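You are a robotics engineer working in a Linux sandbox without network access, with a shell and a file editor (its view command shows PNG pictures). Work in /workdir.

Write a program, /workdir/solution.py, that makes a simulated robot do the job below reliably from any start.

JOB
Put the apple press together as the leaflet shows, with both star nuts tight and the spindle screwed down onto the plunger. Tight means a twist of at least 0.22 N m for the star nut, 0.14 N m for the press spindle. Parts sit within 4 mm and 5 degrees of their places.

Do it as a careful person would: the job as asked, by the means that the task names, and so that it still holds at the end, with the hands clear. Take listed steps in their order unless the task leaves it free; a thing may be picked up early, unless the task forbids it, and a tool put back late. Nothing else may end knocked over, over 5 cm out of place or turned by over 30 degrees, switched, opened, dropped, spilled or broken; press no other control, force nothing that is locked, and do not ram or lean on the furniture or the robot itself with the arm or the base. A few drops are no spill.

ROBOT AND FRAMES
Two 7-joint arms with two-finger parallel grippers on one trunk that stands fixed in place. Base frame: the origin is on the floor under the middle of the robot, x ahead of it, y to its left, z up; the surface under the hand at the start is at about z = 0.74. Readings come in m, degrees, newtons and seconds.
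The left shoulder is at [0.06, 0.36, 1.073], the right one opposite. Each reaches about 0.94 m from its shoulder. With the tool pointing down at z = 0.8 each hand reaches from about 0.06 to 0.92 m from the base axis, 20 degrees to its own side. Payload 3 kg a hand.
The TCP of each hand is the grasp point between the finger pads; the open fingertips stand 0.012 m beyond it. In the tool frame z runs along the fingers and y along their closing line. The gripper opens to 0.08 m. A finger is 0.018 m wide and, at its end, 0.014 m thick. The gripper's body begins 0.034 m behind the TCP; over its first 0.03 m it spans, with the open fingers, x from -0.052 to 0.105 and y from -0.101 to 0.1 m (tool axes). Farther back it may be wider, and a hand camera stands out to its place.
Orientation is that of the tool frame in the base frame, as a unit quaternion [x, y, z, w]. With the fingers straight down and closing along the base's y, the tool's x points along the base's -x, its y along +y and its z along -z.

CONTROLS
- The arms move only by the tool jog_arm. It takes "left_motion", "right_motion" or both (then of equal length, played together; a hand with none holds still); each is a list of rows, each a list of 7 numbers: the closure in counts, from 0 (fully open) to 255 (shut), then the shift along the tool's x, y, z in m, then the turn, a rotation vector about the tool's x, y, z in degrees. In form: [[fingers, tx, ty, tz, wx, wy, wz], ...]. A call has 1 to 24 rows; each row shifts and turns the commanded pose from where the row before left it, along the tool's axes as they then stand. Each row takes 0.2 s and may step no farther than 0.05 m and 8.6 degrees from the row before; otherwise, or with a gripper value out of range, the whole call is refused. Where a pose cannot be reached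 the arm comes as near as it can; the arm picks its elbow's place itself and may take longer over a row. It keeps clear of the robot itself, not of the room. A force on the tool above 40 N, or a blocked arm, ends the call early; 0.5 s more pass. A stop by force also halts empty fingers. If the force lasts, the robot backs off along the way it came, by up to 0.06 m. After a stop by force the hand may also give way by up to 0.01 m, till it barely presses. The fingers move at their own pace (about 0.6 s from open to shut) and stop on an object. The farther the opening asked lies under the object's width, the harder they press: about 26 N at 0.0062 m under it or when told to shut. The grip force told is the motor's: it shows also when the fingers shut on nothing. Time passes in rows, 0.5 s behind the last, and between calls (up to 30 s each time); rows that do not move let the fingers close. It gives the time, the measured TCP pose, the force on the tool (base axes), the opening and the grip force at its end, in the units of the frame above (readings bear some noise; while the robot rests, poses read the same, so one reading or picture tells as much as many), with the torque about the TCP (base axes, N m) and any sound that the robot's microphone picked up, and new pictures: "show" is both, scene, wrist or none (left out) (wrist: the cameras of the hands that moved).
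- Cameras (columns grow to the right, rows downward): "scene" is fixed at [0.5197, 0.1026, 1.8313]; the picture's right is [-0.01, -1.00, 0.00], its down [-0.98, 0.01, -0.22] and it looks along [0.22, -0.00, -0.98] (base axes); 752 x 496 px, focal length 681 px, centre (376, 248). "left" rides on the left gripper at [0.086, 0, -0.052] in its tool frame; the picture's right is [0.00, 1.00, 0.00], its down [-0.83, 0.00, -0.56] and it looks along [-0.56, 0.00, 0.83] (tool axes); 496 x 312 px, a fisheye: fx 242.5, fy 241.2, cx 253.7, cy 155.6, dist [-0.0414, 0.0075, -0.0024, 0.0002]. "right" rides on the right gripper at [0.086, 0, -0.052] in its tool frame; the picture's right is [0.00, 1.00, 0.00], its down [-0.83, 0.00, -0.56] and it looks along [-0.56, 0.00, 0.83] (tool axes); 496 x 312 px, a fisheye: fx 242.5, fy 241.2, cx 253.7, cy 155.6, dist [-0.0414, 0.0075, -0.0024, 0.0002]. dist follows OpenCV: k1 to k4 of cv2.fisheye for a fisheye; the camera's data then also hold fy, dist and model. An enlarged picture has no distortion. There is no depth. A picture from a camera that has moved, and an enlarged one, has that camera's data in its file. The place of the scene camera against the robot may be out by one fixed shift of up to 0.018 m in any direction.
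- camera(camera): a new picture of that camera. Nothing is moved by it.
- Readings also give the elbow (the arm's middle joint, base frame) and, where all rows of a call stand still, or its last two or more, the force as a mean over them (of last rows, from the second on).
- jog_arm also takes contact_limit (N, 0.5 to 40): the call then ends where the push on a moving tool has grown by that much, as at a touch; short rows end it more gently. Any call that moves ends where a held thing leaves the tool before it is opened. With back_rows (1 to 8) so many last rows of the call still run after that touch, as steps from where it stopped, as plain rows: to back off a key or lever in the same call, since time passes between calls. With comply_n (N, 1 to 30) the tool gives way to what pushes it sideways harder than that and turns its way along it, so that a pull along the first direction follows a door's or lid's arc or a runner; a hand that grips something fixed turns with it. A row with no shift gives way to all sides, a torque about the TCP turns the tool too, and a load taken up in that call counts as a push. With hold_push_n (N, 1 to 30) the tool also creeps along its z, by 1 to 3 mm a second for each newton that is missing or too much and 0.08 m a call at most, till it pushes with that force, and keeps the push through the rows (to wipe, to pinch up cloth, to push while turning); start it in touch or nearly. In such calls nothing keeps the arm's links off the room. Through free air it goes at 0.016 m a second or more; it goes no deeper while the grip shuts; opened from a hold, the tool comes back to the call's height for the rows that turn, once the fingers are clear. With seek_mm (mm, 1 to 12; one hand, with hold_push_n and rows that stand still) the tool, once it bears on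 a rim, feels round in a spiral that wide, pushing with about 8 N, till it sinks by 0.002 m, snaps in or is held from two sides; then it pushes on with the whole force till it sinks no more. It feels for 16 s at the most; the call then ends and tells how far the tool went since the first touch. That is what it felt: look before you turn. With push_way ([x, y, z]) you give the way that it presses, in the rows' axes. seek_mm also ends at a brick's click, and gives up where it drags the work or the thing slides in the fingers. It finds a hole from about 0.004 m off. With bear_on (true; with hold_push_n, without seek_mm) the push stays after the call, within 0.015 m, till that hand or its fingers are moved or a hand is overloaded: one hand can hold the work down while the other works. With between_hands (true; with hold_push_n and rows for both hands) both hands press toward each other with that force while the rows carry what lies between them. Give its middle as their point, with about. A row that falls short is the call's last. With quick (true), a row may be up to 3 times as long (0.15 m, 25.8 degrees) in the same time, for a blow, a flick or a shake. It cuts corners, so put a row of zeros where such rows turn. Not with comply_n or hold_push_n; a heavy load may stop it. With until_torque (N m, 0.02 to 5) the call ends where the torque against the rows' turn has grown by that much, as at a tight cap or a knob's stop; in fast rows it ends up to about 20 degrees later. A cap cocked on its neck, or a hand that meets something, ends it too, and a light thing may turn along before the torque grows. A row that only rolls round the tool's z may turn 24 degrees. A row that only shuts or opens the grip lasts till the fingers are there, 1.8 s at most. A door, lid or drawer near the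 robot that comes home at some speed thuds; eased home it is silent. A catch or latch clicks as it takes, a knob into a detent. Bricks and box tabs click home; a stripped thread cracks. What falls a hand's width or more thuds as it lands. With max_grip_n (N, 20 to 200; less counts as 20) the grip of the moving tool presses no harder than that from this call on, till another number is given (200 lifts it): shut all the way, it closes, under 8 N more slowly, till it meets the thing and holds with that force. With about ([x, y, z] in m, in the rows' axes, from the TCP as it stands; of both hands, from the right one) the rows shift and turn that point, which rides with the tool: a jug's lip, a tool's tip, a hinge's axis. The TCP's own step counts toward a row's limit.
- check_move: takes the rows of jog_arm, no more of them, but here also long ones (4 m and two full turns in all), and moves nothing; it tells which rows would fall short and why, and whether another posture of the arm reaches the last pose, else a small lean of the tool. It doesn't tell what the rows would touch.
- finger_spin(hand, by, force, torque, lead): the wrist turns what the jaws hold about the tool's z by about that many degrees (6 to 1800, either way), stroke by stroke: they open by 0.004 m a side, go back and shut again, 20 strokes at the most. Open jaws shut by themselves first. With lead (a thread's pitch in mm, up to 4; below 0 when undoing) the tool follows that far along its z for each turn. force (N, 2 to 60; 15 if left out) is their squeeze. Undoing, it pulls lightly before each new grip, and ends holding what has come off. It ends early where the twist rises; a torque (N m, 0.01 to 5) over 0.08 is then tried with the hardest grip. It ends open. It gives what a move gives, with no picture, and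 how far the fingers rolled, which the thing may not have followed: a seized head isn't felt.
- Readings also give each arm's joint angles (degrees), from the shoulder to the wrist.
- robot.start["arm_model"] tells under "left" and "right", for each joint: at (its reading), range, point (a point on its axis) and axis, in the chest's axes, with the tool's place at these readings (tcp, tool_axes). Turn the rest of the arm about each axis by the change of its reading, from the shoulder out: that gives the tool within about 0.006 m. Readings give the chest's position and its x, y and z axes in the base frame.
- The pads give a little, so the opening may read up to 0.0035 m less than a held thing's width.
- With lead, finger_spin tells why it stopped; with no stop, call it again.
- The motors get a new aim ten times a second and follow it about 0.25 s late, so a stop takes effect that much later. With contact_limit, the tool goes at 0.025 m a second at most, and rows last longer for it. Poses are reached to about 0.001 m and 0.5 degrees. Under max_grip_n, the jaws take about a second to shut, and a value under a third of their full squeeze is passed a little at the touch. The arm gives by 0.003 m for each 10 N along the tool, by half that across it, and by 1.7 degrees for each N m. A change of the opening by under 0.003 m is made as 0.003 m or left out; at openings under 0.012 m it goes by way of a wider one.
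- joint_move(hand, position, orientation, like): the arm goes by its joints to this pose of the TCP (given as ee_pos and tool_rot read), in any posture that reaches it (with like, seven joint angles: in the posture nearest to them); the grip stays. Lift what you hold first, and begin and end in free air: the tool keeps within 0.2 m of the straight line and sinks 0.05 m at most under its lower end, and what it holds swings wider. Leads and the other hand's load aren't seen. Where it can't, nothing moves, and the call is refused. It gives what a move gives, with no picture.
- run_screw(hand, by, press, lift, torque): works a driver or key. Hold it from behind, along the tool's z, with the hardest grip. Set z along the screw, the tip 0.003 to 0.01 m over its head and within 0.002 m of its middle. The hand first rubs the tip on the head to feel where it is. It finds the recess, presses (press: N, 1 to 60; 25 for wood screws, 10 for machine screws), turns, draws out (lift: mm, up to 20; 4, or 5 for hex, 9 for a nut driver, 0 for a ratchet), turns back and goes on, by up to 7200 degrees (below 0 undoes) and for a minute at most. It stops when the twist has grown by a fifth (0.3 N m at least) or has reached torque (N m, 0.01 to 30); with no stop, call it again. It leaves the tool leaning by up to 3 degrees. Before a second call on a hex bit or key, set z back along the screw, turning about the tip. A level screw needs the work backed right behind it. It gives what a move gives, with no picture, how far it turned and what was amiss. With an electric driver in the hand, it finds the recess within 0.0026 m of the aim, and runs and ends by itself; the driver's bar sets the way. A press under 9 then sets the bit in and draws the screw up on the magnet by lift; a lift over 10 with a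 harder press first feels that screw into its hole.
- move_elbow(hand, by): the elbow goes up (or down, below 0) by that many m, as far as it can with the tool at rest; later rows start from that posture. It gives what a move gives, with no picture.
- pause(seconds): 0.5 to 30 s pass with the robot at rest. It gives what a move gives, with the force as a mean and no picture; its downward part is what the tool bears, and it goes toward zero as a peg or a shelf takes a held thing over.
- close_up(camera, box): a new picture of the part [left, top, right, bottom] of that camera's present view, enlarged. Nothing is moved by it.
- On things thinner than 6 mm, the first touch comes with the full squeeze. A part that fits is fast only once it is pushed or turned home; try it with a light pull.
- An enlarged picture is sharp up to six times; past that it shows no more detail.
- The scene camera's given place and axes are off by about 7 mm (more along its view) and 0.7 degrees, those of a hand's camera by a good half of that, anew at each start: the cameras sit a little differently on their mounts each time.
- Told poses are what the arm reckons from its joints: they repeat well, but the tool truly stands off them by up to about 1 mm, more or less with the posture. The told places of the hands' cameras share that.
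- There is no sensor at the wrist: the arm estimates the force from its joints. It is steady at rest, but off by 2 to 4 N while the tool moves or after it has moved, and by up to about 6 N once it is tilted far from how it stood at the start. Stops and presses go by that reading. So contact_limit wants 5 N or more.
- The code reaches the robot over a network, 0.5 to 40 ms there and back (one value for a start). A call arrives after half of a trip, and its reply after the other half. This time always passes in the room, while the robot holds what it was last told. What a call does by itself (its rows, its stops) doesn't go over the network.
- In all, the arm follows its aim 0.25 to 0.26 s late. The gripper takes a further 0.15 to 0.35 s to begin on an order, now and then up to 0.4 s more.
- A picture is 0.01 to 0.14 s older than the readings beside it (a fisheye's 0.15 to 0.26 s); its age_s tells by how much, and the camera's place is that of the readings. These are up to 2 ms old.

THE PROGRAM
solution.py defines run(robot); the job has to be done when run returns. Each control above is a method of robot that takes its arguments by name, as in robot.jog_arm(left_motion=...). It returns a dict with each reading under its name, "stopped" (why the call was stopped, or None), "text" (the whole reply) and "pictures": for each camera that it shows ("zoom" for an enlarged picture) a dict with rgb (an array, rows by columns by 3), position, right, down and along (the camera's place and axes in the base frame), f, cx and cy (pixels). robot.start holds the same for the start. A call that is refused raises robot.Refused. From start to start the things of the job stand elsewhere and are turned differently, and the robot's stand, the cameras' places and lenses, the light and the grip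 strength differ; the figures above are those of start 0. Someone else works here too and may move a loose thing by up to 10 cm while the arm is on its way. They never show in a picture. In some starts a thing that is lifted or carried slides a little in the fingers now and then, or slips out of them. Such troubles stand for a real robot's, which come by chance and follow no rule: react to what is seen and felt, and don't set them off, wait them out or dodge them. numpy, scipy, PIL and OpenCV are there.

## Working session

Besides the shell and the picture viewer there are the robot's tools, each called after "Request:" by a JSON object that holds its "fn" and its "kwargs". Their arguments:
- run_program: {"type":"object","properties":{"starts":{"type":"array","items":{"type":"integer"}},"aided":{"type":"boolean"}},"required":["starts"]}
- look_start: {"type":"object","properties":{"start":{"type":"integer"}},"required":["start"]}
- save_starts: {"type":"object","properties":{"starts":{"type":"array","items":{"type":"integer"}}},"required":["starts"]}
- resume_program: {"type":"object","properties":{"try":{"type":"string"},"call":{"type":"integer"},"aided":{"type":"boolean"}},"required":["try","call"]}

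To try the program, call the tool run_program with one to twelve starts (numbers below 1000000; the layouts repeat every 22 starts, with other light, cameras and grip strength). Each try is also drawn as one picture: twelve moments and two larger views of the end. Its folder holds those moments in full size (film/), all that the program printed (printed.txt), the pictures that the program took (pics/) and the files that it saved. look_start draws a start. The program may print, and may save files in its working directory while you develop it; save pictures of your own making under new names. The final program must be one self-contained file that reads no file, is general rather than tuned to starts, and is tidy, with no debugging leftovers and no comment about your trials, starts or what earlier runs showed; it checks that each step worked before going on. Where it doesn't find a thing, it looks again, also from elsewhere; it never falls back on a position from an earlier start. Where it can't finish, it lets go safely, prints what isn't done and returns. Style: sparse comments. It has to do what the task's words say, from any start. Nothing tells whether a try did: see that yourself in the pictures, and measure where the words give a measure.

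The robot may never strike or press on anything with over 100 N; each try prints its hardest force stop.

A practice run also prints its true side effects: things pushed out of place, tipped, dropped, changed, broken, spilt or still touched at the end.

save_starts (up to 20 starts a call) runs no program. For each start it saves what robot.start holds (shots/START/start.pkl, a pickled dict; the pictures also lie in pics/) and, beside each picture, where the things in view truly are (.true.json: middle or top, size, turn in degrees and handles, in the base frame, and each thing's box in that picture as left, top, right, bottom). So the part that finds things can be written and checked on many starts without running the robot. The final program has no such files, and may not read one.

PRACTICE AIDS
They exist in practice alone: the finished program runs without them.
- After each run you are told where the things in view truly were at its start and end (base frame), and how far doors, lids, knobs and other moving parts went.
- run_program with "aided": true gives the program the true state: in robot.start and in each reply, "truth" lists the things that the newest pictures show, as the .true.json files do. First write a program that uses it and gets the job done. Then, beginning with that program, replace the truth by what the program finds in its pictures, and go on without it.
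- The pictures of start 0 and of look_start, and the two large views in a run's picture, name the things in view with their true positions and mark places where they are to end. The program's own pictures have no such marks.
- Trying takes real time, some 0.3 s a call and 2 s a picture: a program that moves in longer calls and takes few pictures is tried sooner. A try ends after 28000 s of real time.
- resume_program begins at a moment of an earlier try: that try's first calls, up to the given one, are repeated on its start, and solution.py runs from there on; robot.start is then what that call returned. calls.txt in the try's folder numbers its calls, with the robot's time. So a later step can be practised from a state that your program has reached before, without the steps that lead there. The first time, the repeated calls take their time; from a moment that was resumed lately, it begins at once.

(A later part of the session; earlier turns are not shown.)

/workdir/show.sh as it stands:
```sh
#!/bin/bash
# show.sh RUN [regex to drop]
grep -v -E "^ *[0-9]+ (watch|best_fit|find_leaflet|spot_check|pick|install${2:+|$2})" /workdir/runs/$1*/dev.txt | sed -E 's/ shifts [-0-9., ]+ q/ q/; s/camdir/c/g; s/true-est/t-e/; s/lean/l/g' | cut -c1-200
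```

```bash
cd /workdir && cat src/i_job.py
```

```text
# ---------------------------------------------------------------- the job

ATTEMPTS = 8
FIRM = 0.25  # N m, with a margin over the twist that counts as tight
# Where a part is tried when it does not go in, in units of its play.
OFFSETS = [(0, 0), (0, 0)] + [(r * np.cos(a), r * np.sin(a)) for r in (1, 2) for a in np.radians([0, 180, 60, 240, 120, 300])]
# A part that is set down at this lean tips onto its side.
TIPPING = 107


def offset(part, seat):
    """How far a part is beside and above a seat, and how far it leans."""
    pose = max((part.pose @ end for end in part.ends), key=lambda p: p.axis[2])
    return norm((pose.p - seat.p)[:2]), pose.p[2] - seat.p[2], pose.lean


def sits(part, seat):
    beside, above, lean = offset(part, seat)
    twist = abs(wrap(part.pose.yaw - seat.yaw, 180)) if part.shape is BEAM else 0
    travel = part.thread.travel if part.thread else 0
    return beside < 0.0028 and -0.0025 - travel < above < 0.0025 and max(lean, twist) < 4.5


def squared(part, pose, seat):
    """The seat, turned about its axis as little as the part allows from the given pose."""
    R = swing(pose.axis, seat.axis) @ pose.R
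    if part.shape is BEAM:
        R = turn(seat.axis * np.radians(wrap(seat.yaw - heading(R[:, 0]), 180))) @ R
    return Pose(seat.p, R)


class Job(Bench):
    def __init__(self, robot):
        super().__init__(robot)
        base = self.base
        self.undone = [
            ('dish on the base', self.install, [self.dish], base, [0, 0, PLATE]),
            ('cage in the dish', self.install, [self.cage], base, [0, 0, PLATE + 0.004]),
            ('plunger in the cage', self.install, [self.plunger], base, [0, 0, PLATE + 0.0095]),
            *[('spacer tube on its rod', self.install, self.tubes, base, [x, 0, PLATE]) for x in ENDS],
            ('cross beam on the tubes', self.install, [self.beam], base, [0, 0, 0.15]),
            *[('star nut tight', self.fasten, self.nuts, base, [x, 0, 0.181]) for x in ENDS],
            ('spindle screwed down', self.fasten, [self.spindle], self.beam, [0, 0, 0.004])]

    def assemble(self):
        self.persist(self.calibrate)
        while self.undone:
            self.persist(*self.undone[0][1:])
            del self.undone[0]

    def attempt(self, action, *details):
        try:
            action(*details)
        except (Trouble, self.robot.Refused) as trouble:
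            print('trouble:', trouble)
            return False
        return True

    def persist(self, action, *details):
        for _ in range(ATTEMPTS):
            if self.attempt(action, *details):
                return
            self.recover()
        raise GiveUp('too many attempts failed')

    # Choosing.

    def workable(self, pairs):
        """The cheapest plan between one of the pairs of sites that the arm's joints allow."""
        for _ in range(15):
            plan = min((plan for pair in pairs for plan in transfers(self.arms, *pair)), key=first, default=None)
            if not plan:
                break
            for arm in self.arms:
                if arm.wound or arm is not plan.arm:
                    self.park(arm)
            if plan.arm.can_pass(*itinerary(plan)):
                return plan
            if plan.arm.can_pass(*itinerary(plan)[:3]):
                plan.target.bar(plan.arm, plan.place)
            else:
                plan.source.bar(plan.arm, plan.pick)
        return None

    def spots(self, part, near, lean):
        """Free resting poses on the part of the table where the kit was laid out, nearest first."""
        low, high = self.area
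        places = sorted(grid(span(low[0], high[0], 0.04), span(low[1], high[1], 0.04), [TABLE]), key=lambda p: norm(p - near))
        yaws = range(0, 360, 30) if lean % 180 or part.shape is BEAM else [0]
        bodies = (Thing(part.shape, resting(part.shape, rz(yaw) @ ry(lean)).moved(place)) for place in places for yaw in yaws)
        free = (b.pose for b in bodies if (b.surface[:, :2] > low).all() and spare(b, self.things(part)) > 0.025)
        return itertools.islice(free, 120)

    def relay(self, source, goals):
        """A plan to a spot from which the goals are fewer moves away; else to one where the part lies more upright."""
        part, midway = source.part, (source.pose.p + goals[0].pose.p) / 2 - [0.1, 0, 0]

        def sites(lean):
            return (Site(part, spot, source.things) for spot in self.spots(part, midway, lean))

        def leads_on(site):
            site.cost = min([plan.cost for goal in goals for plan in transfers(self.arms, site, goal)], default=0.0)
            return site.cost > 0

        for lean in part.leans[:1 + (source.pose.lean > 60)]:
            useful = list(itertools.islice(filter(leads_on, sites(lean)), 8 if lean else 4))
            plan = self.workable([(source, site) for site in useful])
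            if plan:
                return plan
            goals = goals + useful
        spots = (site for lean in (*part.leans[1:2], TIPPING) if lean < source.pose.lean - 10 for site in sites(lean))
        return next(filter(None, (self.workable([(source, site)]) for site in spots)), None)

    def choose(self, parts, seat):
        """A plan that brings one of the parts to the seat, or at least nearer to that."""
        options = []
        for part in parts:
            others = self.things(part)
            # A tube may slide the last bit down its rod by itself, where the hand cannot follow.
            targets = [Site(part, seat.raised(short), others, part.entry + HOVER - short, 10 * short)
                       for short in ((0, 0.02, 0.036) if part.shape is TUBE else (0,))]
            ends = [part.pose @ end for end in part.ends]
            options += [(Site(part, pose, others), targets) for pose in ends if pose.lean < 120 or len(ends) == 1]
        plan = self.workable([(source, target) for source, targets in options for target in targets])
        for source, targets in options:
            plan = plan or self.relay(source, targets)
        if not plan:
            for part in parts:
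                part.lose()
            raise Trouble(f'no way to bring the {parts[0].name} to its place')
        return plan

    # Handling.

    def spot_check(self, arm, part):
        """See from the hand whether a part is where it was; returns how far it is off."""
        before = part.middle
        trial = Thing(part.shape, part.pose)
        if fit([arm.look(part.surface, 0.04)], trial, part.slack(), (), self.things(part), CLOSE_REACHES) < FAINT:
            part.lose()
            raise Trouble(f'the {part.name} is not where it was')
        part.pose = trial.pose
        return norm(part.middle - before)

    def come_to(self, arm, part, grasp, tool):
        """Bring the open fingers about a part."""
        aimed_at = part.pose.local(tool.p)
        self.travel(arm, backed(tool, grasp.standoff), grasp.opening)
        for step, limit, leeway in ((0.008, 8, 0.012), (0.002, 6, 0.006)):
            if self.spot_check(arm, part) > leeway:
                raise Trouble(f'the {part.name} has moved')
            goal, arm.aim = Pose(part.pose.at(aimed_at), tool.R), Pose(arm.pose.p, arm.aim.R)
            if step > 0.005:
                arm.move(backed(goal, grasp.standoff))
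            if norm(goal.p - arm.aim.p) > 0.001 and arm.feel(goal, step, limit) and norm(goal.p - arm.pose.p) > 0.003:
                part.lose()
                raise Trouble(f'the fingers met something at the {part.name}')

    def pick(self, plan):
        arm, part, grasp = plan.arm, plan.source.part, plan.grasp
        part.pose = min((part.pose @ end for end in part.ends), key=lambda pose: norm(pose.p - plan.source.pose.p))
        self.come_to(arm, part, grasp, plan.pick)
        if not arm.can_pass(*itinerary(plan)[2:]):
            raise Trouble(f'the {arm.side} arm cannot carry the {part.name} from this posture')
        arm.set_opening(0)
        if abs(arm.width - grasp.width) > min(0.005, 0.6 * grasp.width):
            arm.set_opening(grasp.opening)
            part.lose()
            raise Trouble(f'the {part.name} was not gripped')
        arm.load, arm.grasp, arm.grip = part, grasp, arm.pose.inverse() @ part.pose
        clear = height(part) + plan.source.rise
        for _ in range(3):
            if arm.move(arm.aim.raised(clear - height(part)), 0.008):
                self.let_go(arm)
                raise Trouble(f'the {part.name} does not come free')
            slid = self.measure(arm, [arm.look(part.surface)])
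            pads = part.pose.local(arm.pose.at([[0, side * (arm.width / 2 - 0.002), 0] for side in (-1, 1)]))
            if slid > 0.006 and part.shape.distance(pads).max() > 0.002:
                self.let_go(arm)
                raise Trouble(f'the {part.name} has slid to the fingertips')
            if height(part) > clear - 0.006:
                break

    def lower(self, arm, goal, start, beyond=0.004):
        """Lower the load from start above the goal till it bears on something."""
        for stop, step in ((start - 0.012, 0.002), (0.008, 0.005), (-beyond, 0.002)):
            if -beyond <= stop < arm.aim.p[2] - goal.p[2] and arm.feel(goal.raised(stop), step):
                break

    def release(self, arm):
        arm.load = None
        arm.set_opening(arm.grasp.opening)
        if arm.move(backed(arm.aim, arm.grasp.standoff), 0.01):
            raise Trouble('the open hand is caught')

    def put_down(self, arm, tool):
        part = arm.load
        tool = tool.raised(-height(Thing(part.shape, tool @ arm.grip)))
        self.travel(arm, tool.raised(0.035))
        self.lower(arm, tool, 0.035, 0.008)
        part.pose, part.quality = part.pose.raised(-height(part)), 0.0
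        self.release(arm)
        if part.pose.lean > 3:
            part.lose()

    def views_of(self, part, arms):
        views = [arm.look(part.surface) for arm in arms]
        if part.shape in (TUBE, BEAM):
            mouths = [[x, 0, 0] for x in ENDS] if part.shape is BEAM else [[0, 0, 0]]
            views += [arms[-1].look(part.pose.at(mouth), 0.05) for mouth in mouths]
        return views

    def insert(self, plan, support):
        """Line the held part up with its seat, lower it in and let go."""
        arm, part, target = plan.arm, plan.arm.load, plan.target.pose
        hover = plan.target.rise
        brink = hover - HOVER + 0.005

        def lined_up():
            return squared(part, plan.place @ arm.grip, target) @ arm.grip.inverse()

        self.travel(arm, lined_up().raised(hover))
        stops = [lined_up().raised(h) for h in span(0, hover, 0.04)] + [backed(lined_up(), arm.grasp.standoff)]
        self.watch([arm.other], part, (arm.pose @ CAMERA).p, stops)
        for x, y in OFFSETS:
            self.measure(arm, self.views_of(part, (arm, arm.other)), [support])
            goal = lined_up().moved(part.play * np.array([x, y, 0]))
            if min(room(arm, goal.raised(h), arm.width, self.things(part)) for h in span(0, brink, 0.025)) < -0.004:
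                raise Trouble(f'the {part.name} sits too far askew in the hand')
            if not arm.can_pass(goal.raised(brink), goal):
                raise Trouble(f'the {arm.side} arm cannot lower the {part.name} from this posture')
            arm.settle(goal.raised(brink), arm.grip.p)
            self.lower(arm, goal, brink, 0.004 * (target.p[2] == part.seat.p[2]))
            if offset(part, target)[1] < min(part.entry / 2, 0.008):
                break
            arm.move(goal.raised(hover), 0.006)
        else:
            raise Trouble(f'the {part.name} does not go in')
        part.pose = squared(part, part.pose, part.seat)
        self.release(arm)
        self.inspect(part, support, self.views_of(part, (arm, arm.other)))

    def inspect(self, part, support, views):
        trial = Thing(part.shape, part.pose)
        quality = fit(views, trial, [0.002] * 3 + [0.02] * 3, [support], self.things(part, support), CLOSE_REACHES, DRIFT)
        part.pose = trial.pose
        if quality < FAINT or not sits(part, part.seat):
            part.lose()
            raise Trouble(f'the {part.name} is not seen to sit right')

    def install(self, parts, support, place):
        """Bring one of the parts to its seat; returns that part."""
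        seat = support.pose @ Pose(place)
        loose = [part for part in parts if not part.seated]
        for part in loose:
            part.seat = seat
        for _ in range(6):
            if not any(part.pose and sits(part, seat) for part in loose):
                self.survey(loose)
            for part in loose:
                if part.pose and sits(part, seat):
                    pose = max((part.pose @ end for end in part.ends), key=lambda p: p.axis[2])
                    part.pose = squared(part, pose, Pose([*pose.p[:2], pose.p[2] if part.thread else seat.p[2]], seat.R))
                    part.seated = True
                    return part
            plan = self.choose([part for part in loose if part.pose], seat)
            plan.grasp.cost += 0.35  # should this fail, another grasp gets its turn
            self.pick(plan)
            if norm((plan.target.pose.p - seat.p)[:2]) < 0.001:
                self.insert(plan, support)
            else:
                self.put_down(plan.arm, plan.place)
        raise Trouble(f'the {parts[0].name} has not reached its place')

    def fasten(self, parts, support, place):
        """Set a threaded part in its place, unless it is there already, and screw it tight."""
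        seat = support.pose @ Pose(place)
        started = [part for part in parts if part.seated and sits(part, seat)]
        part = started[0] if started else self.install(parts, support, place)
        grasp, (travel, pitch, squeeze) = part.grasps[0], part.thread
        site = Site(part, part.pose, self.things(part), 0)
        (_, tool), arm = min(((site.access(arm, grasp), arm) for arm in self.arms), key=lambda option: option[0][0])
        if not tool:
            raise GiveUp(f'neither hand can turn the {part.name}')
        self.park(arm.other)
        self.come_to(arm, part, grasp, tool)
        for call in range(8):
            arm.read(self.robot.finger_spin(hand=arm.side, by=720, force=20, torque=FIRM, lead=pitch))
            arm.aim, arm.shift, arm.opening = arm.pose, None, grasp.opening
            stopped = arm.stopped
            view = self.follow_thread(arm, part, support)
            arm.move(Pose(part.pose.at(grasp.pose.p) - view.shift, swing(arm.aim.axis, -UP) @ arm.aim.R), 0.005)
            depth = seat.p[2] - part.pose.p[2]
            if stopped and depth > travel - 0.0015 and self.wrench(arm, grasp, squeeze):
                arm.move(backed(arm.aim, grasp.standoff), 0.01)
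                return
            if call and depth < 0.002:
                part.lose()
                raise Trouble(f'the {part.name} does not take its thread')
        raise Trouble(f'the {part.name} does not come tight')

    def follow_thread(self, arm, part, support):
        """See how far down its thread a part has come."""
        view = arm.look(part.surface, 0.04)
        screens = self.things(part, support)
        seeds = [Pose(part.seat.p, rz(yaw)) for yaw in range(0, 72, 6)]
        rated = [(0.0, None)]
        for _, pose in scan([view], part.shape, seeds, grid([0], [0], span(-0.015, 0.004, 0.001)), 0.001, self.things(part))[:3]:
            trial = Thing(part.shape, pose)
            slack = [0.0005, 0.0005, 0.003, 0.01, 0.01, 0.1]
            rated.append((fit([view], trial, slack, [support], screens, CLOSE_REACHES, DRIFT), trial.pose))
        quality, pose = max(rated, key=first)
        if quality < FAINT:
            part.lose()
            raise Trouble(f'the {part.name} is not seen on its thread')
        part.pose = Pose([*part.seat.p[:2], pose.p[2]], rz(pose.yaw))
        return view

    def wrench(self, arm, grasp, squeeze):
        """Twist on till the fingers slip on the knob; returns whether it twice held against a firm twist."""
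        firm = 0
        for _ in range(4):
            firm += arm.twist(grasp.opening, squeeze) > FIRM
            if firm == 2:
                return True
        return False

    # Getting out of trouble.

    def set_aside(self, arm):
        """Put the held part on a free spot, however it sits in the hand."""
        part = arm.load
        others = self.things(part)
        self.measure(arm, [arm.look(part.surface)])
        for lean in part.leans:
            for spot in self.spots(part, part.middle, lean):
                poses = [squared(part, part.pose, spot)] + [spot @ spin for spin in part.spins]
                tool = access(arm, arm.grasp, [pose @ arm.grip.inverse() for pose in poses], 0.03, others)[1]
                if tool and arm.can_pass(tool.raised(0.035), tool):
                    return self.put_down(arm, tool)
        raise Trouble(f'no place to put the {part.name}')

    def let_go(self, arm):
        """Lower the load where it is till it bears, and open."""
        part = arm.load
        arm.feel(arm.aim.raised(-height(part) - 0.005), 0.004)
        part.lose()
        self.release(arm)

    def draw_back(self, arm):
        if room(arm, arm.pose, OPEN, self.things()) < 0.02 or arm.pose.p[2] < TABLE + 0.24:
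            if arm.opening < 0.02:
                arm.set_opening(min(arm.width + 0.024, OPEN))
            arm.feel(backed(arm.aim, 0.05), 0.005, 10)

    def recover(self):
        """Empty the hands and draw them back."""
        for arm in self.arms:
            for remedy in (self.set_aside, self.let_go):
                if arm.load:
                    self.attempt(remedy, arm)
            if not arm.load:
                self.attempt(self.draw_back, arm)


def run(robot):
    job = Job(robot)
    try:
        job.assemble()
    except GiveUp as reason:
        print(f'stopped, as {reason}; not done: ' + ', '.join(step[0] for step in job.undone))
        job.recover()
    for arm in job.arms:
        job.attempt(job.park, arm)
```

```bash
cd /workdir && cat src/zdev.py src/zdrop.py t20.py rep.py && ./show.sh 040_start45 "find|wound|unwind" | tail -60 && grep -n -E "finger_spin" runs/040_start45*/calls.txt | cut -c1-500
```

```text
# ======================= development hooks (not part of the final program)
import pickle, time, sys, traceback
np.set_printoptions(precision=1, suppress=True, linewidth=200)
LOG, TAG, T0, ROBOT, JOB = [], [''], time.time(), [None], [None]
NAMES = {'juice dish': 'juice dish', 'cage': 'slatted cage', 'plunger': 'press plunger', 'spacer tube': 'spacer tube', 'cross beam': 'cross beam', 'star nut': 'star nut', 'spindle': 'press spindle', 'peg block': 'peg block', 'base': 'apple press base'}
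OUT = open('dev.txt', 'w')
def say(*a):
    print('%4.0f' % (time.time() - T0), *a, file=OUT, flush=True)
def mm(v): return ','.join('%.1f' % (x * 1000) for x in np.atleast_1d(v))
def desc(t):
    lean = np.degrees(np.arccos(-t.axis[2]))
    return f'({mm(t.p)}) lean{lean:.0f}@{heading(t.axis):.0f} camdir{t.yaw:.0f}'
TRUTH = [[]]
class Spy:
    def __init__(s, robot): s.r = robot; s.start = robot.start; s.Refused = robot.Refused; s.n = 0; s.t = 0
    def __getattr__(s, name):
        f = getattr(s.r, name)
        def g(**k):
            r = f(**k); s.n += 1; s.last = r; s.t = r.get('time', s.t)
            if r.get('truth'): TRUTH[0] = r['truth']
            if name == 'check_move' and 'fall short' in r['text']: say('   check_move:', TAG[0], r['text'][:170].replace('\n', ' '))
            if name == 'finger_spin' or r.get('stopped') and 'contact_limit' not in k and 'until_torque' not in k or 'heard' in r['text']:
                say('   call', s.n, name, [l for l in r['text'].split('\n') if l.startswith(('stop', 'fingers r', 'heard')) or 'heard' in l])
            return r
        return g
def true_of(part):
    c = [t for t in TRUTH[0] if t['name'] == NAMES.get(getattr(part, 'name', ''))]
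    if not c or not part.pose: return ''
    t = min(c, key=lambda t: norm(np.array(t['centre']) - part.middle))
    return f" | true-est {mm(np.array(t['centre']) - part.middle)} tilt {t['tilt']}"
def pose_of(t): return t.pose and (t.pose.p, t.pose.R)
_V = View.__init__
def _init(self, picture, tool, width, mount, shift, screens=()):
    _V(self, picture, tool, width, mount, shift, screens)
    job = JOB[0]; self.n = len(LOG)
    LOG.append(dict(tag=TAG[0], pic=picture, p=tool.p, R=tool.R, w=width, hand='left' if mount is job.arms[0].mount else 'right', mount=mount, call=ROBOT[0].n,
                    other=[(s.pose.p, s.pose.R) for s in screens[:1]], arms=[(a.pose.p, a.pose.R, a.width) for a in job.arms], truth=TRUTH[0],
                    things=[(getattr(t, 'name', 'leaflet'), pose_of(t)) for t in (job.base, job.block, job.leaflet, *job.parts)]))
View.__init__ = _init
QUAL = []
_fit = fit
def fit(views, thing, *a, **k):
    q = _fit(views, thing, *a, **k); QUAL.append(q); return q
def hook(cls, name, after=None, before=None):
    f = getattr(cls, name)
    def g(self, *a, **k):
        old = TAG[0]; TAG[0] = name; t = time.time(); n0 = len(QUAL); v0 = len(LOG)
        if before: before(self, *a, **k)
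        try:
            r = f(self, *a, **k)
        except (Trouble, GiveUp) as e:
            if not getattr(e, 'said', 0): say(f'!! {name}: {e}', 'q', np.round(QUAL[n0:][-6:], 2).tolist(), f'call {ROBOT[0].n} view {len(LOG) - 1}'); e.said = 1
            raise
        finally:
            TAG[0] = old
        if after:
            s = after(self, r, *a, **k)
            if s is not None: say(name, s, 'q' + ','.join('%.2f' % q for q in QUAL[n0:][-7:]) if QUAL[n0:] and name not in ('survey', 'calibrate', 'find', 'best_fit', 'examine', 'install', 'pick') else '', f'[{time.time() - t:.0f}s c{ROBOT[0].n} v{len(LOG) - 1}]')
        return r
    setattr(cls, name, g)
def state(p): return f'{p.name} ({mm(p.pose.p)}) lean{p.pose.lean:.1f}' + true_of(p) if p.pose else p.name + ' None'
hook(Bench, 'calibrate', lambda s, r: f'{mm(s.base.pose.p)} yaw {s.base.pose.yaw:.2f} q{QUAL[-1]:.2f} L {mm(s.arms[0].mount)} R {mm(s.arms[1].mount)}')
hook(Bench, 'find', lambda s, r, p, *v: state(p))
hook(Bench, 'best_fit', lambda s, r, p, seeds, *v, **k: f'{p.name} seeds {len(seeds)} -> {r[0]:.2f}' + (f' ({mm(r[1].at(p.shape.middle))}) lean{r[1].lean:.0f}' if r[1] else ''))
hook(Bench, 'examine', lambda s, r, p: state(p))
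hook(Bench, 'find_leaflet', lambda s, r, v: s.leaflet.pose and mm(s.leaflet.pose.p))
hook(Bench, 'refresh', lambda s, r, v, p: None if p.pose else p.name + ' LOST')
hook(Bench, 'survey')
hook(Bench, 'watch', lambda s, arm, *a, **k: arm.side + desc(arm.pose))
hook(Bench, 'measure', lambda s, r, arm, views, *a: state(arm.load) + f' slid {mm(r)} shifts ' + ' '.join(mm(v.shift) for v in views[:2]))
hook(Job, 'choose', lambda s, r, ps, seat: f'{r.source.part.name} {r.arm.side} grasp{r.source.part.grasps.index(r.grasp)} cost {r.cost:.2f} pick{desc(r.pick)} place{desc(r.place)}' + (f' RELAY lean{r.target.pose.lean:.0f}' if norm((r.target.pose.p - seat.p)[:2]) > 0.001 else ''))
hook(Job, 'spot_check', lambda s, r, arm, p: state(p) + f' off {mm(r)}')
hook(Arm, 'unwind', lambda s, r: f'{s.side} {np.round(s.joints).tolist()} off {mm(s.pose.p - s.aim.p)}', lambda s: say('   wound', s.side, np.round(s.joints).tolist())); hook(Job, 'workable'); hook(Job, 'come_to'); hook(Job, 'insert'); hook(Job, 'install', lambda s, r, *a: r.name); hook(Job, 'fasten'); hook(Job, 'recover'); hook(Bench, 'travel')
hook(Job, 'set_aside', lambda s, r, arm: desc(arm.pose)); hook(Job, 'let_go', lambda s, r, arm: desc(arm.pose))
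hook(Job, 'pick', lambda s, r, plan: f'w {mm(plan.arm.width)} J {np.round(plan.arm.joints).tolist()}')
hook(Job, 'lower', lambda s, r, arm, goal, *a: f'at {mm(arm.pose.p - goal.p)} stopped {bool(arm.stopped)} F {ROBOT[0].last.get(arm.side + "_ft_force")} J {np.round(arm.joints).astype(int).tolist()} b{arm.bend(arm.pose):.0f}')
hook(Job, 'inspect', lambda s, r, p, *a: state(p) + f' off {mm(p.pose.p - p.seat.p)}')
hook(Job, 'follow_thread', lambda s, r, arm, p, *a: state(p) + f' tool {mm(arm.pose.p)} shift {mm(r.shift)}')
hook(Job, 'wrench', lambda s, r, *a: r)
hook(Arm, 'twist', lambda s, r, *a: '%.2f ' % r + str([(t['name'][-4:], mm(t['centre'][:2]), t['yaw']) for t in TRUTH[0] if t['name'] == 'apple press base' or norm(np.array(t['centre'][:2]) - s.pose.p[:2]) < 0.01 and t['centre'][2] > 0.91]))
_follow = Arm.follow
def follow(self, poses, **o):
    r = _follow(self, poses, **o)
    if not r and (norm(self.pose.p - self.aim.p) > 0.005 or norm(rotvec(self.pose.R.T @ self.aim.R)) > 0.02):
        say('   off aim', TAG[0], self.side, mm(self.pose.p - self.aim.p), np.degrees(rotvec(self.pose.R @ self.aim.R.T)), 'n', len(poses), 'c', ROBOT[0].n, ROBOT[0].last.get(self.side + '_joint angles'), [l[:150] for l in ROBOT[0].last['text'].split('\n') if 'short' in l or 'reach' in l])
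    return r
Arm.follow = follow
_B = Bench.__init__
def _binit(self, robot): JOB[0] = self; _B(self, robot)
Bench.__init__ = _binit
_run = run
def run(robot):
    ROBOT[0] = Spy(robot)
    try:
        _run(ROBOT[0])
    except Exception:
        say(traceback.format_exc()); print(traceback.format_exc()[-700:])
    finally:
        say('END undone', [u[0] for u in JOB[0].undone], 'calls', ROBOT[0].n, 'views', len(LOG), 'robot time', ROBOT[0].t)
        for l in LOG: l['pic'] = {**l['pic'], 'rgb': cv2.imencode('.jpg', l['pic']['rgb'], [cv2.IMWRITE_JPEG_QUALITY, 97])[1]}
        pickle.dump(LOG, open('log.pkl', 'wb'))


# ---- dev only: lets parts fall on the way, to exercise the recoveries
import random
DROPPED = set()
_follow2 = Arm.follow
def follow2(self, poses, **o):
    part = self.load
    if part and TAG[0] == 'travel' and id(part) not in DROPPED and len(poses) > 5:
        DROPPED.add(id(part))
        rng = random.Random(int(part.pose.p[1] * 1e6))
        if rng.random() < CHANCE.get(part.name, 0):
            k = max(1, int(len(poses) * rng.uniform(*SPAN)) - 3)
            if k > 18: _follow2(self, poses[:k - 10]); poses, k = poses[k - 10:], 10
            rows = self.rows(poses[:k + 3])[self.side + '_motion']
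            for r in rows[k:]: r[0] = int(np.clip(255 * (1 - (self.width + 0.008) / OPEN), 0, 255))
            rows += [[rows[-1][0], 0, 0, 0, 0, 0, 0]]
            self.robot.jog_arm(**{self.side + '_motion': rows})
            self.read(self.robot.jog_arm(**{self.side + '_motion': [[255, 0, 0, 0, 0, 0, 0]] * 4}))
            self.aim, self.shift = poses[:k + 3][-1], None
            t = [t for t in TRUTH[0] if t['name'] == NAMES[part.name]]
            say(f'## DROP {part.name} at {k}/{len(poses)} from {mm((self.pose @ self.grip).p)} w {mm(self.width)} ->', [(mm(x['centre']), x['tilt']) for x in t])
            self.carry()
            return _follow2(self, poses[k + 3:] or poses[-1:], **o)
    return _follow2(self, poses, **o)
Arm.follow = follow2
SPAN = (0.1, 0.8)
CHANCE = {'juice dish': 0.6, 'cage': 0.6, 'plunger': 0.7, 'spacer tube': 0.5, 'cross beam': 0.7, 'star nut': 0.5, 'spindle': 0.7}
import pickle,sys,glob,numpy as np
for f in sorted(glob.glob(f'runs/{sys.argv[1]}*/log.pkl')):
    L=pickle.load(open(f,'rb')); print(f); out=''
    for i,l in enumerate(L):
        if l['tag']=='follow_thread':
            T=[t for t in l['truth'] if t['name'] in('star nut','press spindle') and t['centre'][2]>0.82 and np.linalg.norm(np.array(t['centre'][:2])-l['p'][:2])<0.01]
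            out+=' %d@%d'%(T[0]['yaw'],T[0]['centre'][2]*1000)
            if i+1==len(L) or L[i+1]['tag']!='follow_thread': print('   ',out); out=''
# offline replay helpers
import glob,pickle,sys,time
for f in sorted(glob.glob('/workdir/src/[a-i]_*.py')): exec(compile(open(f).read(),f,'exec'))
from mont import mont
np.set_printoptions(precision=4,suppress=True,linewidth=200)
def mm(v): return ','.join('%.1f' % (x * 1000) for x in np.atleast_1d(v))
class Robot:
    def __init__(s): s.start=pickle.load(open('/workdir/shots/0/start.pkl','rb'))
def load(run):
    L=pickle.load(open(glob.glob(f'/workdir/runs/{run}*/log.pkl')[0],'rb'))
    for l in L: l['pic']['rgb']=cv2.imdecode(l['pic']['rgb'],1)
    return L
def job_at(l):
    j=Job(Robot())
    for t,(n,p) in zip((j.base,j.block,j.leaflet,*j.parts),l['things']): t.pose=p and Pose(*p)
    for a,(p,R,w) in zip(j.arms,l['arms']): a.pose=a.aim=Pose(p,R); a.width=w
    return j
def view(l):
    j=job_at(l); o=j.arms[l['hand']=='left']
    return View(l['pic'],Pose(l['p'],l['R']),l['w'],l['mount'].copy(),np.zeros(3),o.links(o.pose,o.width))
def draw(view,things,screens=(),scale=1):
    im=np.clip(view.rgb[...,::-1],0,255).astype(np.uint8).copy()
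    if scale!=1: im=cv2.resize(im,None,fx=scale,fy=scale,interpolation=cv2.INTER_CUBIC)
    for t in things:
        E=view.contours(t,[o for o in list(things)+list(screens) if o is not t])
        for u in (view.project(t.pose.at(E[:,:3]))+0.5)*scale-0.5:
            cv2.circle(im,(int(round(u[0]*16)),int(round(u[1]*16))),14,(255,255,0),-1,cv2.LINE_AA,4)
    return im
if __name__=='__main__':
    L=load(sys.argv[1]); ims=[]
    for i in map(int,sys.argv[2:]):
        l=L[i]; j=job_at(L[min(i+1,len(L)-1)] if 0 else l); v=view(l)
        im=draw(v,j.things(j.leaflet)); cv2.putText(im,f"{i} {l['tag']} {l['hand']}",(5,15),0,0.5,(255,255,255),1); ims.append(im)
    mont(ims,'/workdir/v/a.png',min(len(ims),3),1 if len(ims)<=6 else 0.7)
1302 lower at 1.5,-0.1,13.3 stopped True F [2.0, 1.2, -1.3] J [-7, 40, 24, 83, -16, 58, -55] b57  [1s c1118 v240]
1303    off aim insert left -0.2,0.5,-0.6 [-0.6 -1.3  0.4] n 3 c 1119 [-7.6, 38.1, 24.5, 83.2, -15.7, 59.6, -54.9] []
1305 measure star nut (769.8,214.3,951.4) l1.2 | t-e 0.4,-0.3,0.8 tilt 1 slid 0.2 q0.52,0.20,0.23,0.19,0.24,0.14,0.15 [1s c1122 v242]
1307    off aim insert left 0.3,-0.1,4.5 [-0.7 -1.1  0.4] n 3 c 1124 [-7.5, 39.2, 24.2, 84.2, -15.9, 57.3, -54.7] []
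1308    off aim insert left 0.9,-0.2,5.9 [-0.7 -1.1  0.4] n 1 c 1125 [-7.5, 39.2, 24.2, 84.2, -15.9, 57.3, -54.7] []
1309    off aim insert left 1.3,-0.3,7.3 [-0.7 -1.3  0.4] n 1 c 1126 [-7.5, 39.2, 24.3, 84.3, -15.9, 57.2, -54.7] []
1310    off aim insert left 1.9,-0.5,8.6 [-0.7 -1.3  0.4] n 1 c 1127 [-7.5, 39.1, 24.2, 84.4, -15.9, 57.1, -54.7] []
1311    off aim insert left 2.4,-0.6,10.0 [-0.7 -1.3  0.4] n 1 c 1128 [-7.5, 39.1, 24.2, 84.3, -15.9, 57.1, -54.7] []
1312    off aim insert left 2.8,-0.8,11.4 [-0.7 -1.4  0.4] n 1 c 1129 [-7.6, 39.1, 24.3, 84.4, -15.9, 57.0, -54.7] []
1313 lower at 0.2,0.1,12.8 stopped True F [1.8, 0.7, 0.9] J [-8, 39, 24, 85, -16, 57, -55] b56  [1s c1130 v242]
1314    off aim insert left 0.6,0.5,-0.2 [-0.7 -1.4  0.4] n 4 c 1131 [-7.7, 37.8, 24.5, 83.8, -15.3, 58.8, -55.0] []
1316 measure star nut (769.8,212.8,951.7) l1.4 | t-e 0.5,0.1,0.5 tilt 1 slid 0.3 q0.51,0.20,0.51,0.47,0.18,0.16,0.18 [1s c1134 v244]
1318    off aim insert left 1.1,0.5,5.0 [-0.8 -1.4  0.4] n 3 c 1136 [-7.8, 39.0, 24.2, 84.6, -15.4, 56.6, -55.1] []
1319 lower at 1.1,0.5,13.3 stopped True F [2.0, 1.1, -0.4] J [-8, 39, 24, 85, -15, 57, -55] b56  [1s c1137 v244]
1320    off aim insert left 0.5,0.2,-0.4 [-0.9 -1.4  0.4] n 3 c 1138 [-7.9, 37.7, 24.5, 84.0, -14.8, 58.5, -55.4] []
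1322 measure star nut (769.9,214.1,951.5) l1.5 | t-e 0.3,-0.2,0.7 tilt 1 slid 0.3 q0.49,0.18,0.49,0.20,0.48,0.20,0.17 [1s c1141 v246]
1324    off aim insert left 0.9,0.8,4.6 [-0.5 -1.   0.4] n 3 c 1143 [-7.4, 39.4, 24.0, 83.9, -15.3, 57.4, -55.2] []
1324    off aim insert left 1.7,1.2,6.0 [-0.5 -1.   0.4] n 1 c 1144 [-7.4, 39.3, 24.0, 84.0, -15.4, 57.2, -55.2] []
1325    off aim insert left 2.4,1.6,7.4 [-0.5 -1.2  0.4] n 1 c 1145 [-7.4, 39.2, 24.0, 84.1, -15.4, 57.1, -55.1] []
1326    off aim insert left 3.2,2.1,8.8 [-0.5 -1.3  0.4] n 1 c 1146 [-7.4, 39.1, 23.9, 84.3, -15.5, 56.9, -55.1] []
1328    off aim insert left 3.9,2.4,10.3 [-0.5 -1.3  0.4] n 1 c 1147 [-7.4, 39.1, 23.9, 84.3, -15.5, 56.8, -55.1] []
1329    off aim insert left 4.6,2.8,11.9 [-0.5 -1.6  0.4] n 1 c 1148 [-7.5, 38.9, 23.9, 84.7, -15.5, 56.4, -55.1] []
1330 lower at 0.6,0.3,13.0 stopped True F [3.0, 0.6, 0.1] J [-7, 39, 24, 84, -15, 57, -55] b56  [1s c1149 v246]
1331    off aim insert left 0.8,0.8,-0.2 [-0.4 -1.4  0.4] n 4 c 1150 [-7.5, 37.7, 24.2, 83.8, -14.9, 58.5, -55.4] []
1334 measure star nut (770.4,213.7,951.9) l1.5 | t-e 0.9,0.2,0.4 tilt 1 slid 0.5 q0.50,0.20,0.51,0.17,0.20,0.19,0.50 [1s c1153 v248]
1335    off aim insert left 1.3,0.3,4.6 [-0.4 -1.1  0.4] n 3 c 1155 [-7.2, 39.5, 23.7, 83.5, -15.3, 57.4, -55.3] []
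1336    off aim insert left 2.4,0.5,6.0 [-0.3 -1.1  0.4] n 1 c 1156 [-7.1, 39.5, 23.7, 83.6, -15.3, 57.3, -55.3] []
1337    off aim insert left 3.5,0.6,7.5 [-0.4 -1.2  0.4] n 1 c 1157 [-7.2, 39.3, 23.7, 83.9, -15.3, 57.0, -55.2] []
1338 lower at 1.0,0.1,13.0 stopped True F [0.3, 0.4, 0.9] J [-7, 39, 24, 84, -15, 57, -55] b56  [1s c1158 v248]
1339    off aim insert left -1.0,0.8,-0.9 [-0.5 -1.3  0.4] n 4 c 1159 [-7.4, 37.7, 24.0, 84.0, -14.7, 58.4, -55.4] []
1341 measure star nut (770.0,213.9,951.2) l1.4 | t-e 1.3,0.1,1.0 tilt 1 slid 0.2 q0.51,0.51,0.20,0.47,0.21,0.21,0.49 [1s c1162 v250]
1342    off aim insert left -0.2,-0.1,4.8 [-0.3 -1.4  0.4] n 3 c 1164 [-7.2, 38.6, 23.6, 85.1, -15.1, 56.6, -55.1] []
1343 lower at -0.3,-0.3,13.1 stopped True F [1.3, -0.4, -0.9] J [-7, 38, 24, 85, -15, 56, -55] b55  [1s c1165 v250]
1344    off aim insert left -0.3,0.6,-0.8 [-0.3 -1.3  0.4] n 4 c 1166 [-7.5, 37.2, 23.9, 84.8, -14.6, 58.0, -55.4] []
1347 measure star nut (767.7,213.7,951.1) l1.5 | t-e 0.5,0.2,0.1 tilt 1 slid 0.2 q0.51,0.16,0.51,0.19,0.20,0.17,0.50 [1s c1169 v252]
1348    off aim insert left -1.3,-0.2,4.9 [-0.2 -1.2  0.4] n 3 c 1171 [-7.1, 38.8, 23.4, 84.7, -15.0, 56.8, -55.4] []
1349    off aim insert left -1.9,-0.4,6.2 [-0.3 -1.   0.4] n 1 c 1172 [-7.1, 39.0, 23.4, 84.4, -14.9, 57.1, -55.4] []
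1350    off aim insert left -2.5,-0.6,7.7 [-0.3 -1.   0.4] n 1 c 1173 [-7.1, 39.1, 23.4, 84.1, -14.9, 57.4, -55.5] []
1351    off aim insert left -2.8,-0.9,9.1 [-0.2 -0.7  0.4] n 1 c 1174 [-7.0, 39.2, 23.4, 83.9, -14.9, 57.6, -55.6] []
1352    off aim insert left -2.9,-1.4,10.5 [-0.3 -0.8  0.3] n 1 c 1175 [-7.0, 39.3, 23.4, 83.7, -14.9, 57.6, -55.6] []
1353    off aim insert left -2.8,-1.8,12.0 [-0.3 -0.8  0.3] n 1 c 1176 [-7.0, 39.4, 23.4, 83.6, -14.9, 57.7, -55.6] []
1354 lower at 2.3,0.6,13.2 stopped True F [1.9, -0.1, 1.1] J [-7, 39, 23, 84, -15, 57, -56] b56  [2s c1178 v252]
1355    off aim insert left 2.4,2.1,-0.4 [-0.5 -1.1  0.3] n 4 c 1179 [-7.3, 38.2, 23.6, 82.9, -14.3, 59.2, -56.2] []
1358 measure star nut (772.9,216.7,951.5) l1.0 | t-e 0.3,0.2,0.7 tilt 1 slid 0.3 q0.51,0.23,0.21,0.14,0.20,0.15,0.24 [1s c1182 v254]
1359    off aim insert left 2.0,1.5,5.0 [-0.3 -1.4  0.1] n 3 c 1184 [-7.1, 38.9, 23.3, 84.5, -14.7, 56.5, -55.7] []
1360 lower at 2.0,1.4,13.4 stopped True F [2.9, 1.0, 0.6] J [-7, 39, 23, 85, -15, 56, -56] b55  [1s c1185 v254]
1361    off aim insert left 2.1,1.1,-0.8 [-0.4 -1.6  0.1] n 3 c 1186 [-7.2, 37.6, 23.6, 84.1, -14.2, 57.9, -55.9] []
1363 measure star nut (770.8,213.5,951.3) l1.6 | t-e 0.5,-0.6,0.9 tilt 2 slid 0.4 q0.53,0.53,0.16,0.20,0.50,0.19,0.20 [1s c1189 v256]
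1365    off aim insert left 2.4,0.6,5.0 [-0.3 -1.4  0.3] n 3 c 1191 [-7.1, 38.8, 23.2, 84.6, -14.5, 56.2, -55.9] []
1366 lower at 2.4,0.4,13.3 stopped True F [1.9, 0.2, 0.3] J [-7, 39, 23, 85, -15, 56, -56] b55  [1s c1192 v256]
1366    off aim insert left 1.8,1.4,-0.3 [-0.3 -1.5  0.1] n 3 c 1193 [-7.3, 37.4, 23.5, 84.3, -14.0, 57.8, -56.2] []
1369 measure star nut (770.8,215.7,951.6) l1.7 | t-e 0.5,-0.7,0.6 tilt 2 slid 0.2 q0.51,0.18,0.51,0.20,0.17,0.17,0.22 [1s c1196 v258]
1370    off aim insert left 1.7,1.5,4.8 [-0.2 -1.3  0.1] n 3 c 1198 [-6.7, 39.1, 23.0, 84.0, -14.5, 56.7, -55.9] []
1371 lower at 1.7,1.3,13.0 stopped True F [3.2, -0.9, 0.1] J [-7, 39, 23, 84, -14, 57, -56] b56  [1s c1199 v258]
1372 !! insert: the star nut does not go in q [0.18, 0.51, 0.2, 0.17, 0.17, 0.22] call 1200 view 258
1374 measure star nut (771.3,213.6,950.5) l1.1 | t-e 0.9,-0.7,1.7 tilt 1 slid 0.8 q0.50,0.14,0.26,0.17,0.41,0.24,0.46 [0s c1202 v259]
1378    off aim travel left 5.7,-0.9,-2.1 [-0.4 -1.4  0.6] n 16 c 1205 [-10.0, 46.4, 17.6, 97.2, -17.1, 36.1, -59.5] []
1382 lower at 0.3,1.0,-1.0 stopped True F [1.4, -0.5, -0.5] J [-9, 50, 16, 96, -18, 35, -60] b34  [3s c1211 v259]
1382 set_aside (729.8,286.7,787.7) l3@-59 c104 q0.50,0.14,0.26,0.17,0.41,0.24,0.46 [10s c1213 v259]
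1386 END undone ['star nut tight', 'star nut tight', 'spindle screwed down'] calls 1221 views 260 robot time 1966.3
479:479 678.3 s finger_spin
483:483 733.5 s finger_spin
487:487 801.4 s finger_spin
507:507 846.7 s finger_spin
```

```bash
cd /workdir && ./show.sh 040_start45 "find|wound|unwind" | grep -v "off aim" | sed -n '/install cross beam/,$p' | head -50; ls runs/040_start45*; grep -h "finger_spin" runs/0{31,38,40}*/dev.txt | sed -E 's/^ *[0-9]+ +call [0-9]+ //' | sed -E 's/[0-9]+/N/g' | sort | uniq -c
```

```text
calls.txt
dev.txt
film
film.png
log.pkl
pics
printed.txt
solution.py
      1 finger_spin ['fingers rolled: N.N', 'stopped: the grip shut on nothing']
     51 finger_spin ['fingers rolled: N.N', 'stopped: the twist at the wrist rose to the torque asked for']
    130 finger_spin ['fingers rolled: N.N']
```

```bash
cd /workdir && grep -h -E "finger_spin|follow_thread|twist|wrench" runs/040_start4{0,1,2}*/dev.txt | sed -E 's/true-est/t-e/; s/lean/l/' | cut -c1-200 | head -70
```

```text
 406    call 505 finger_spin ['fingers rolled: 720.0']
 407 follow_thread star nut (769.5,212.8,917.1) l0.0 | t-e 0.5,0.2,1.1 tilt 0 tool 769.9,212.6,933.5 shift -0.2,0.3,-0.2 q0.63,0.62,0.63 [1s c507 v110]
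 433    call 509 finger_spin ['fingers rolled: 720.0']
 434 follow_thread star nut (769.5,212.8,914.0) l0.0 | t-e 0.5,0.2,1.2 tilt 0 tool 769.7,212.8,930.3 shift 0.0,0.1,-0.1 q0.64,0.62,0.62 [1s c511 v111]
 466    call 513 finger_spin ['fingers rolled: 720.0']
 468 follow_thread star nut (769.5,212.8,911.1) l0.0 | t-e 0.5,0.2,1.1 tilt 0 tool 769.9,212.5,926.5 shift 0.1,0.2,-0.1 q0.65,0.64,0.64 [1s c515 v112]
 477    call 517 finger_spin ['fingers rolled: 27.0', 'stopped: the twist at the wrist rose to the torque asked for']
 478 follow_thread star nut (769.5,212.8,911.3) l0.0 | t-e 0.5,0.2,0.9 tilt 0 tool 769.8,212.5,925.0 shift -0.3,-0.5,0.0 q0.67,0.67,0.67 [1s c519 v113]
 483 twist 0.19 [(' nut', '770.0,213.0', -85.0), ('base', '770.0,110.0', -90.0)]  [4s c524 v113]
 487 twist 0.18 [(' nut', '770.0,213.0', -88.0), ('base', '770.0,110.0', -90.0)]  [4s c528 v113]
 490 twist 0.14 [(' nut', '770.0,213.0', -89.0), ('base', '770.0,110.0', -90.0)]  [4s c532 v113]
 494 twist 0.37 [(' nut', '770.0,213.0', -89.0), ('base', '770.0,110.0', -90.0)]  [4s c536 v113]
 494 wrench False  [16s c536 v113]
 501    call 537 finger_spin ['fingers rolled: 13.0', 'stopped: the twist at the wrist rose to the torque asked for']
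 502 follow_thread star nut (769.5,212.8,911.3) l0.0 | t-e 0.5,0.2,0.9 tilt 0 tool 769.2,213.1,926.1 shift 0.2,-0.6,0.2 q0.64,0.63,0.63 [1s c539 v114]
 506 twist -0.07 [(' nut', '770.0,213.0', -89.0), ('base', '770.0,110.0', -90.0)]  [3s c544 v114]
 509 twist -0.15 [(' nut', '770.0,213.0', -89.0), ('base', '770.0,110.0', -90.0)]  [3s c548 v114]
 512 twist 0.25 [(' nut', '770.0,213.0', -89.0), ('base', '770.0,110.0', -90.0)]  [4s c552 v114]
 517 twist 0.00 [(' nut', '770.0,213.0', -89.0), ('base', '770.0,110.0', -90.0)]  [4s c556 v114]
 517 wrench False  [14s c556 v114]
 529    call 557 finger_spin ['fingers rolled: 60.0', 'stopped: the twist at the wrist rose to the torque asked for']
 530 follow_thread star nut (769.5,212.8,911.2) l0.0 | t-e 0.5,0.2,1.0 tilt 0 tool 769.3,212.0,924.9 shift 0.3,-0.1,-0.1 q0.63,0.61,0.63 [1s c559 v115]
 534 twist 0.58 [(' nut', '770.0,213.0', -90.0), ('base', '770.0,110.0', -90.0)]  [4s c564 v115]
 537 twist 0.37 [(' nut', '770.0,213.0', -90.0), ('base', '770.0,110.0', -90.0)]  [3s c568 v115]
 537 wrench True  [7s c568 v115]
 611    call 636 finger_spin ['fingers rolled: 720.0']
 612 follow_thread star nut (770.1,7.8,916.9) l0.0 | t-e -2.1,-0.8,1.3 tilt 0 tool 768.6,6.8,934.2 shift 1.7,0.5,-0.3 q0.68,0.69,0.67 [1s c638 v129]
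 643    call 640 finger_spin ['fingers rolled: 720.0']
 645 follow_thread star nut (770.1,7.8,913.7) l0.0 | t-e -2.1,-0.8,1.5 tilt 0 tool 768.3,6.3,930.5 shift 1.6,0.4,-0.2 q0.68,0.68,0.65 [1s c642 v130]
 690    call 644 finger_spin ['fingers rolled: 720.0']
 692 follow_thread star nut (770.1,7.8,911.1) l0.0 | t-e -2.1,-0.8,1.1 tilt 0 tool 767.8,6.3,926.1 shift 0.3,0.5,-0.2 q0.66,0.31,0.35 [2s c646 v131]
 703    call 648 finger_spin ['fingers rolled: 11.0', 'stopped: the twist at the wrist rose to the torque asked for']
 704 follow_thread star nut (770.1,7.8,911.3) l0.0 | t-e -2.1,-0.8,0.9 tilt 0 tool 767.6,6.7,926.0 shift 0.6,-0.7,-0.2 q0.71,0.32,0.32 [1s c650 v132]
 708 twist 0.20 [(' nut', '768.0,7.0', -87.0), ('base', '769.0,110.0', -90.0)]  [4s c655 v132]
 714 twist 0.19 [(' nut', '768.0,6.0', -89.0), ('base', '769.0,109.0', -90.0)]  [6s c659 v132]
 719 twist 0.18 [(' nut', '768.0,6.0', -89.0), ('base', '769.0,109.0', -90.0)]  [5s c663 v132]
 724 twist 0.24 [(' nut', '768.0,6.0', -89.0), ('base', '769.0,109.0', -91.0)]  [5s c667 v132]
 724 wrench False  [20s c667 v132]
 733    call 668 finger_spin ['fingers rolled: 2.0', 'stopped: the twist at the wrist rose to the torque asked for']
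 734 follow_thread star nut (770.1,7.8,911.5) l0.0 | t-e -2.1,-1.8,0.7 tilt 0 tool 767.8,6.1,926.7 shift 1.9,0.3,-0.0 q0.74,0.30,0.75 [1s c670 v133]
 740 twist 0.17 [(' nut', '768.0,6.0', -90.0), ('base', '769.0,109.0', -91.0)]  [5s c675 v133]
 744 twist 0.33 [(' nut', '768.0,6.0', -90.0), ('base', '769.0,109.0', -91.0)]  [4s c679 v133]
 748 twist 0.19 [(' nut', '768.0,6.0', -90.0), ('base', '769.0,109.0', -91.0)]  [4s c683 v133]
 753 twist 0.31 [(' nut', '768.0,6.0', -90.0), ('base', '769.0,109.0', -91.0)]  [4s c687 v133]
 753 wrench True  [18s c687 v133]
 817    call 752 finger_spin ['fingers rolled: 720.0']
 818 follow_thread spindle (769.7,110.4,888.7) l0.0 | t-e -1.7,-1.4,0.6 tilt 0 tool 768.1,108.5,977.7 shift 1.7,1.0,0.2 q0.64,0.63,0.64 [1s c754 v147]
 847    call 756 finger_spin ['fingers rolled: 720.0']
 848 follow_thread spindle (769.7,110.4,885.2) l0.0 | t-e -1.7,-1.4,1.1 tilt 0 tool 768.1,108.4,973.1 shift 1.4,0.9,0.3 q0.65,0.65,0.66 [1s c758 v148]
 878    call 760 finger_spin ['fingers rolled: 720.0']
 879 follow_thread spindle (769.7,110.4,881.3) l0.0 | t-e -1.7,-1.4,1.0 tilt 0 tool 768.3,109.1,969.0 shift 1.1,1.0,0.4 q0.65,0.65,0.66 [1s c762 v149]
 887    call 764 finger_spin ['fingers rolled: 1.0', 'stopped: the twist at the wrist rose to the torque asked for']
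 888 follow_thread spindle (769.7,110.4,881.4) l0.0 | t-e -1.7,-1.4,0.9 tilt 0 tool 767.9,109.3,968.4 shift 1.2,1.1,0.6 q0.66,0.65,0.64 [1s c766 v150]
 893 twist 0.55 [('ndle', '768.0,109.0', -82.0), ('base', '769.0,109.0', -91.0)]  [4s c771 v150]
 897 twist 0.47 [('ndle', '768.0,109.0', -82.0), ('base', '769.0,109.0', -91.0)]  [4s c775 v150]
 897 wrench True  [8s c775 v150]
 402    call 483 finger_spin ['fingers rolled: 720.0']
 403 follow_thread star nut (770.3,212.2,917.3) l0.0 | t-e -0.3,0.8,0.9 tilt 0 tool 769.9,212.2,932.2 shift -0.0,0.4,-0.1 q0.66,0.67,0.66 [1s c485 v105]
 429    call 487 finger_spin ['fingers rolled: 720.0']
 430 follow_thread star nut (770.3,212.2,914.4) l0.0 | t-e -0.3,0.8,0.8 tilt 0 tool 769.8,211.8,929.7 shift -0.1,0.4,-0.1 q0.64,0.63,0.64 [1s c489 v106]
 461    call 491 finger_spin ['fingers rolled: 720.0']
 463 follow_thread star nut (770.3,212.2,911.5) l0.0 | t-e -0.3,0.8,0.7 tilt 0 tool 769.6,211.8,927.2 shift 0.0,0.4,-0.1 q0.63,0.63,0.64 [1s c493 v107]
 472    call 495 finger_spin ['fingers rolled: 36.0', 'stopped: the twist at the wrist rose to the torque asked for']
 473 follow_thread star nut (770.3,212.2,911.4) l0.0 | t-e -0.3,0.8,0.8 tilt 0 tool 769.4,211.2,926.2 shift -0.1,-0.0,-0.2 q0.64,0.64,0.64 [1s c497 v108]
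 476 twist 0.54 [(' nut', '770.0,213.0', -89.0), ('base', '770.0,110.0', -90.0)]  [3s c502 v108]
 480 twist 0.20 [(' nut', '770.0,213.0', -93.0), ('base', '770.0,110.0', -90.0)]  [4s c506 v108]
 484 twist 0.47 [(' nut', '770.0,213.0', -93.0), ('base', '770.0,110.0', -90.0)]  [4s c510 v108]
 484 wrench True  [11s c510 v108]
 547    call 568 finger_spin ['fingers rolled: 720.0']
 548 follow_thread star nut (770.0,7.2,917.4) l0.0 | t-e -0.0,-0.2,0.8 tilt 0 tool 769.3,6.0,932.8 shift 0.2,0.5,-0.1 q0.66,0.66,0.66 [1s c570 v122]
```

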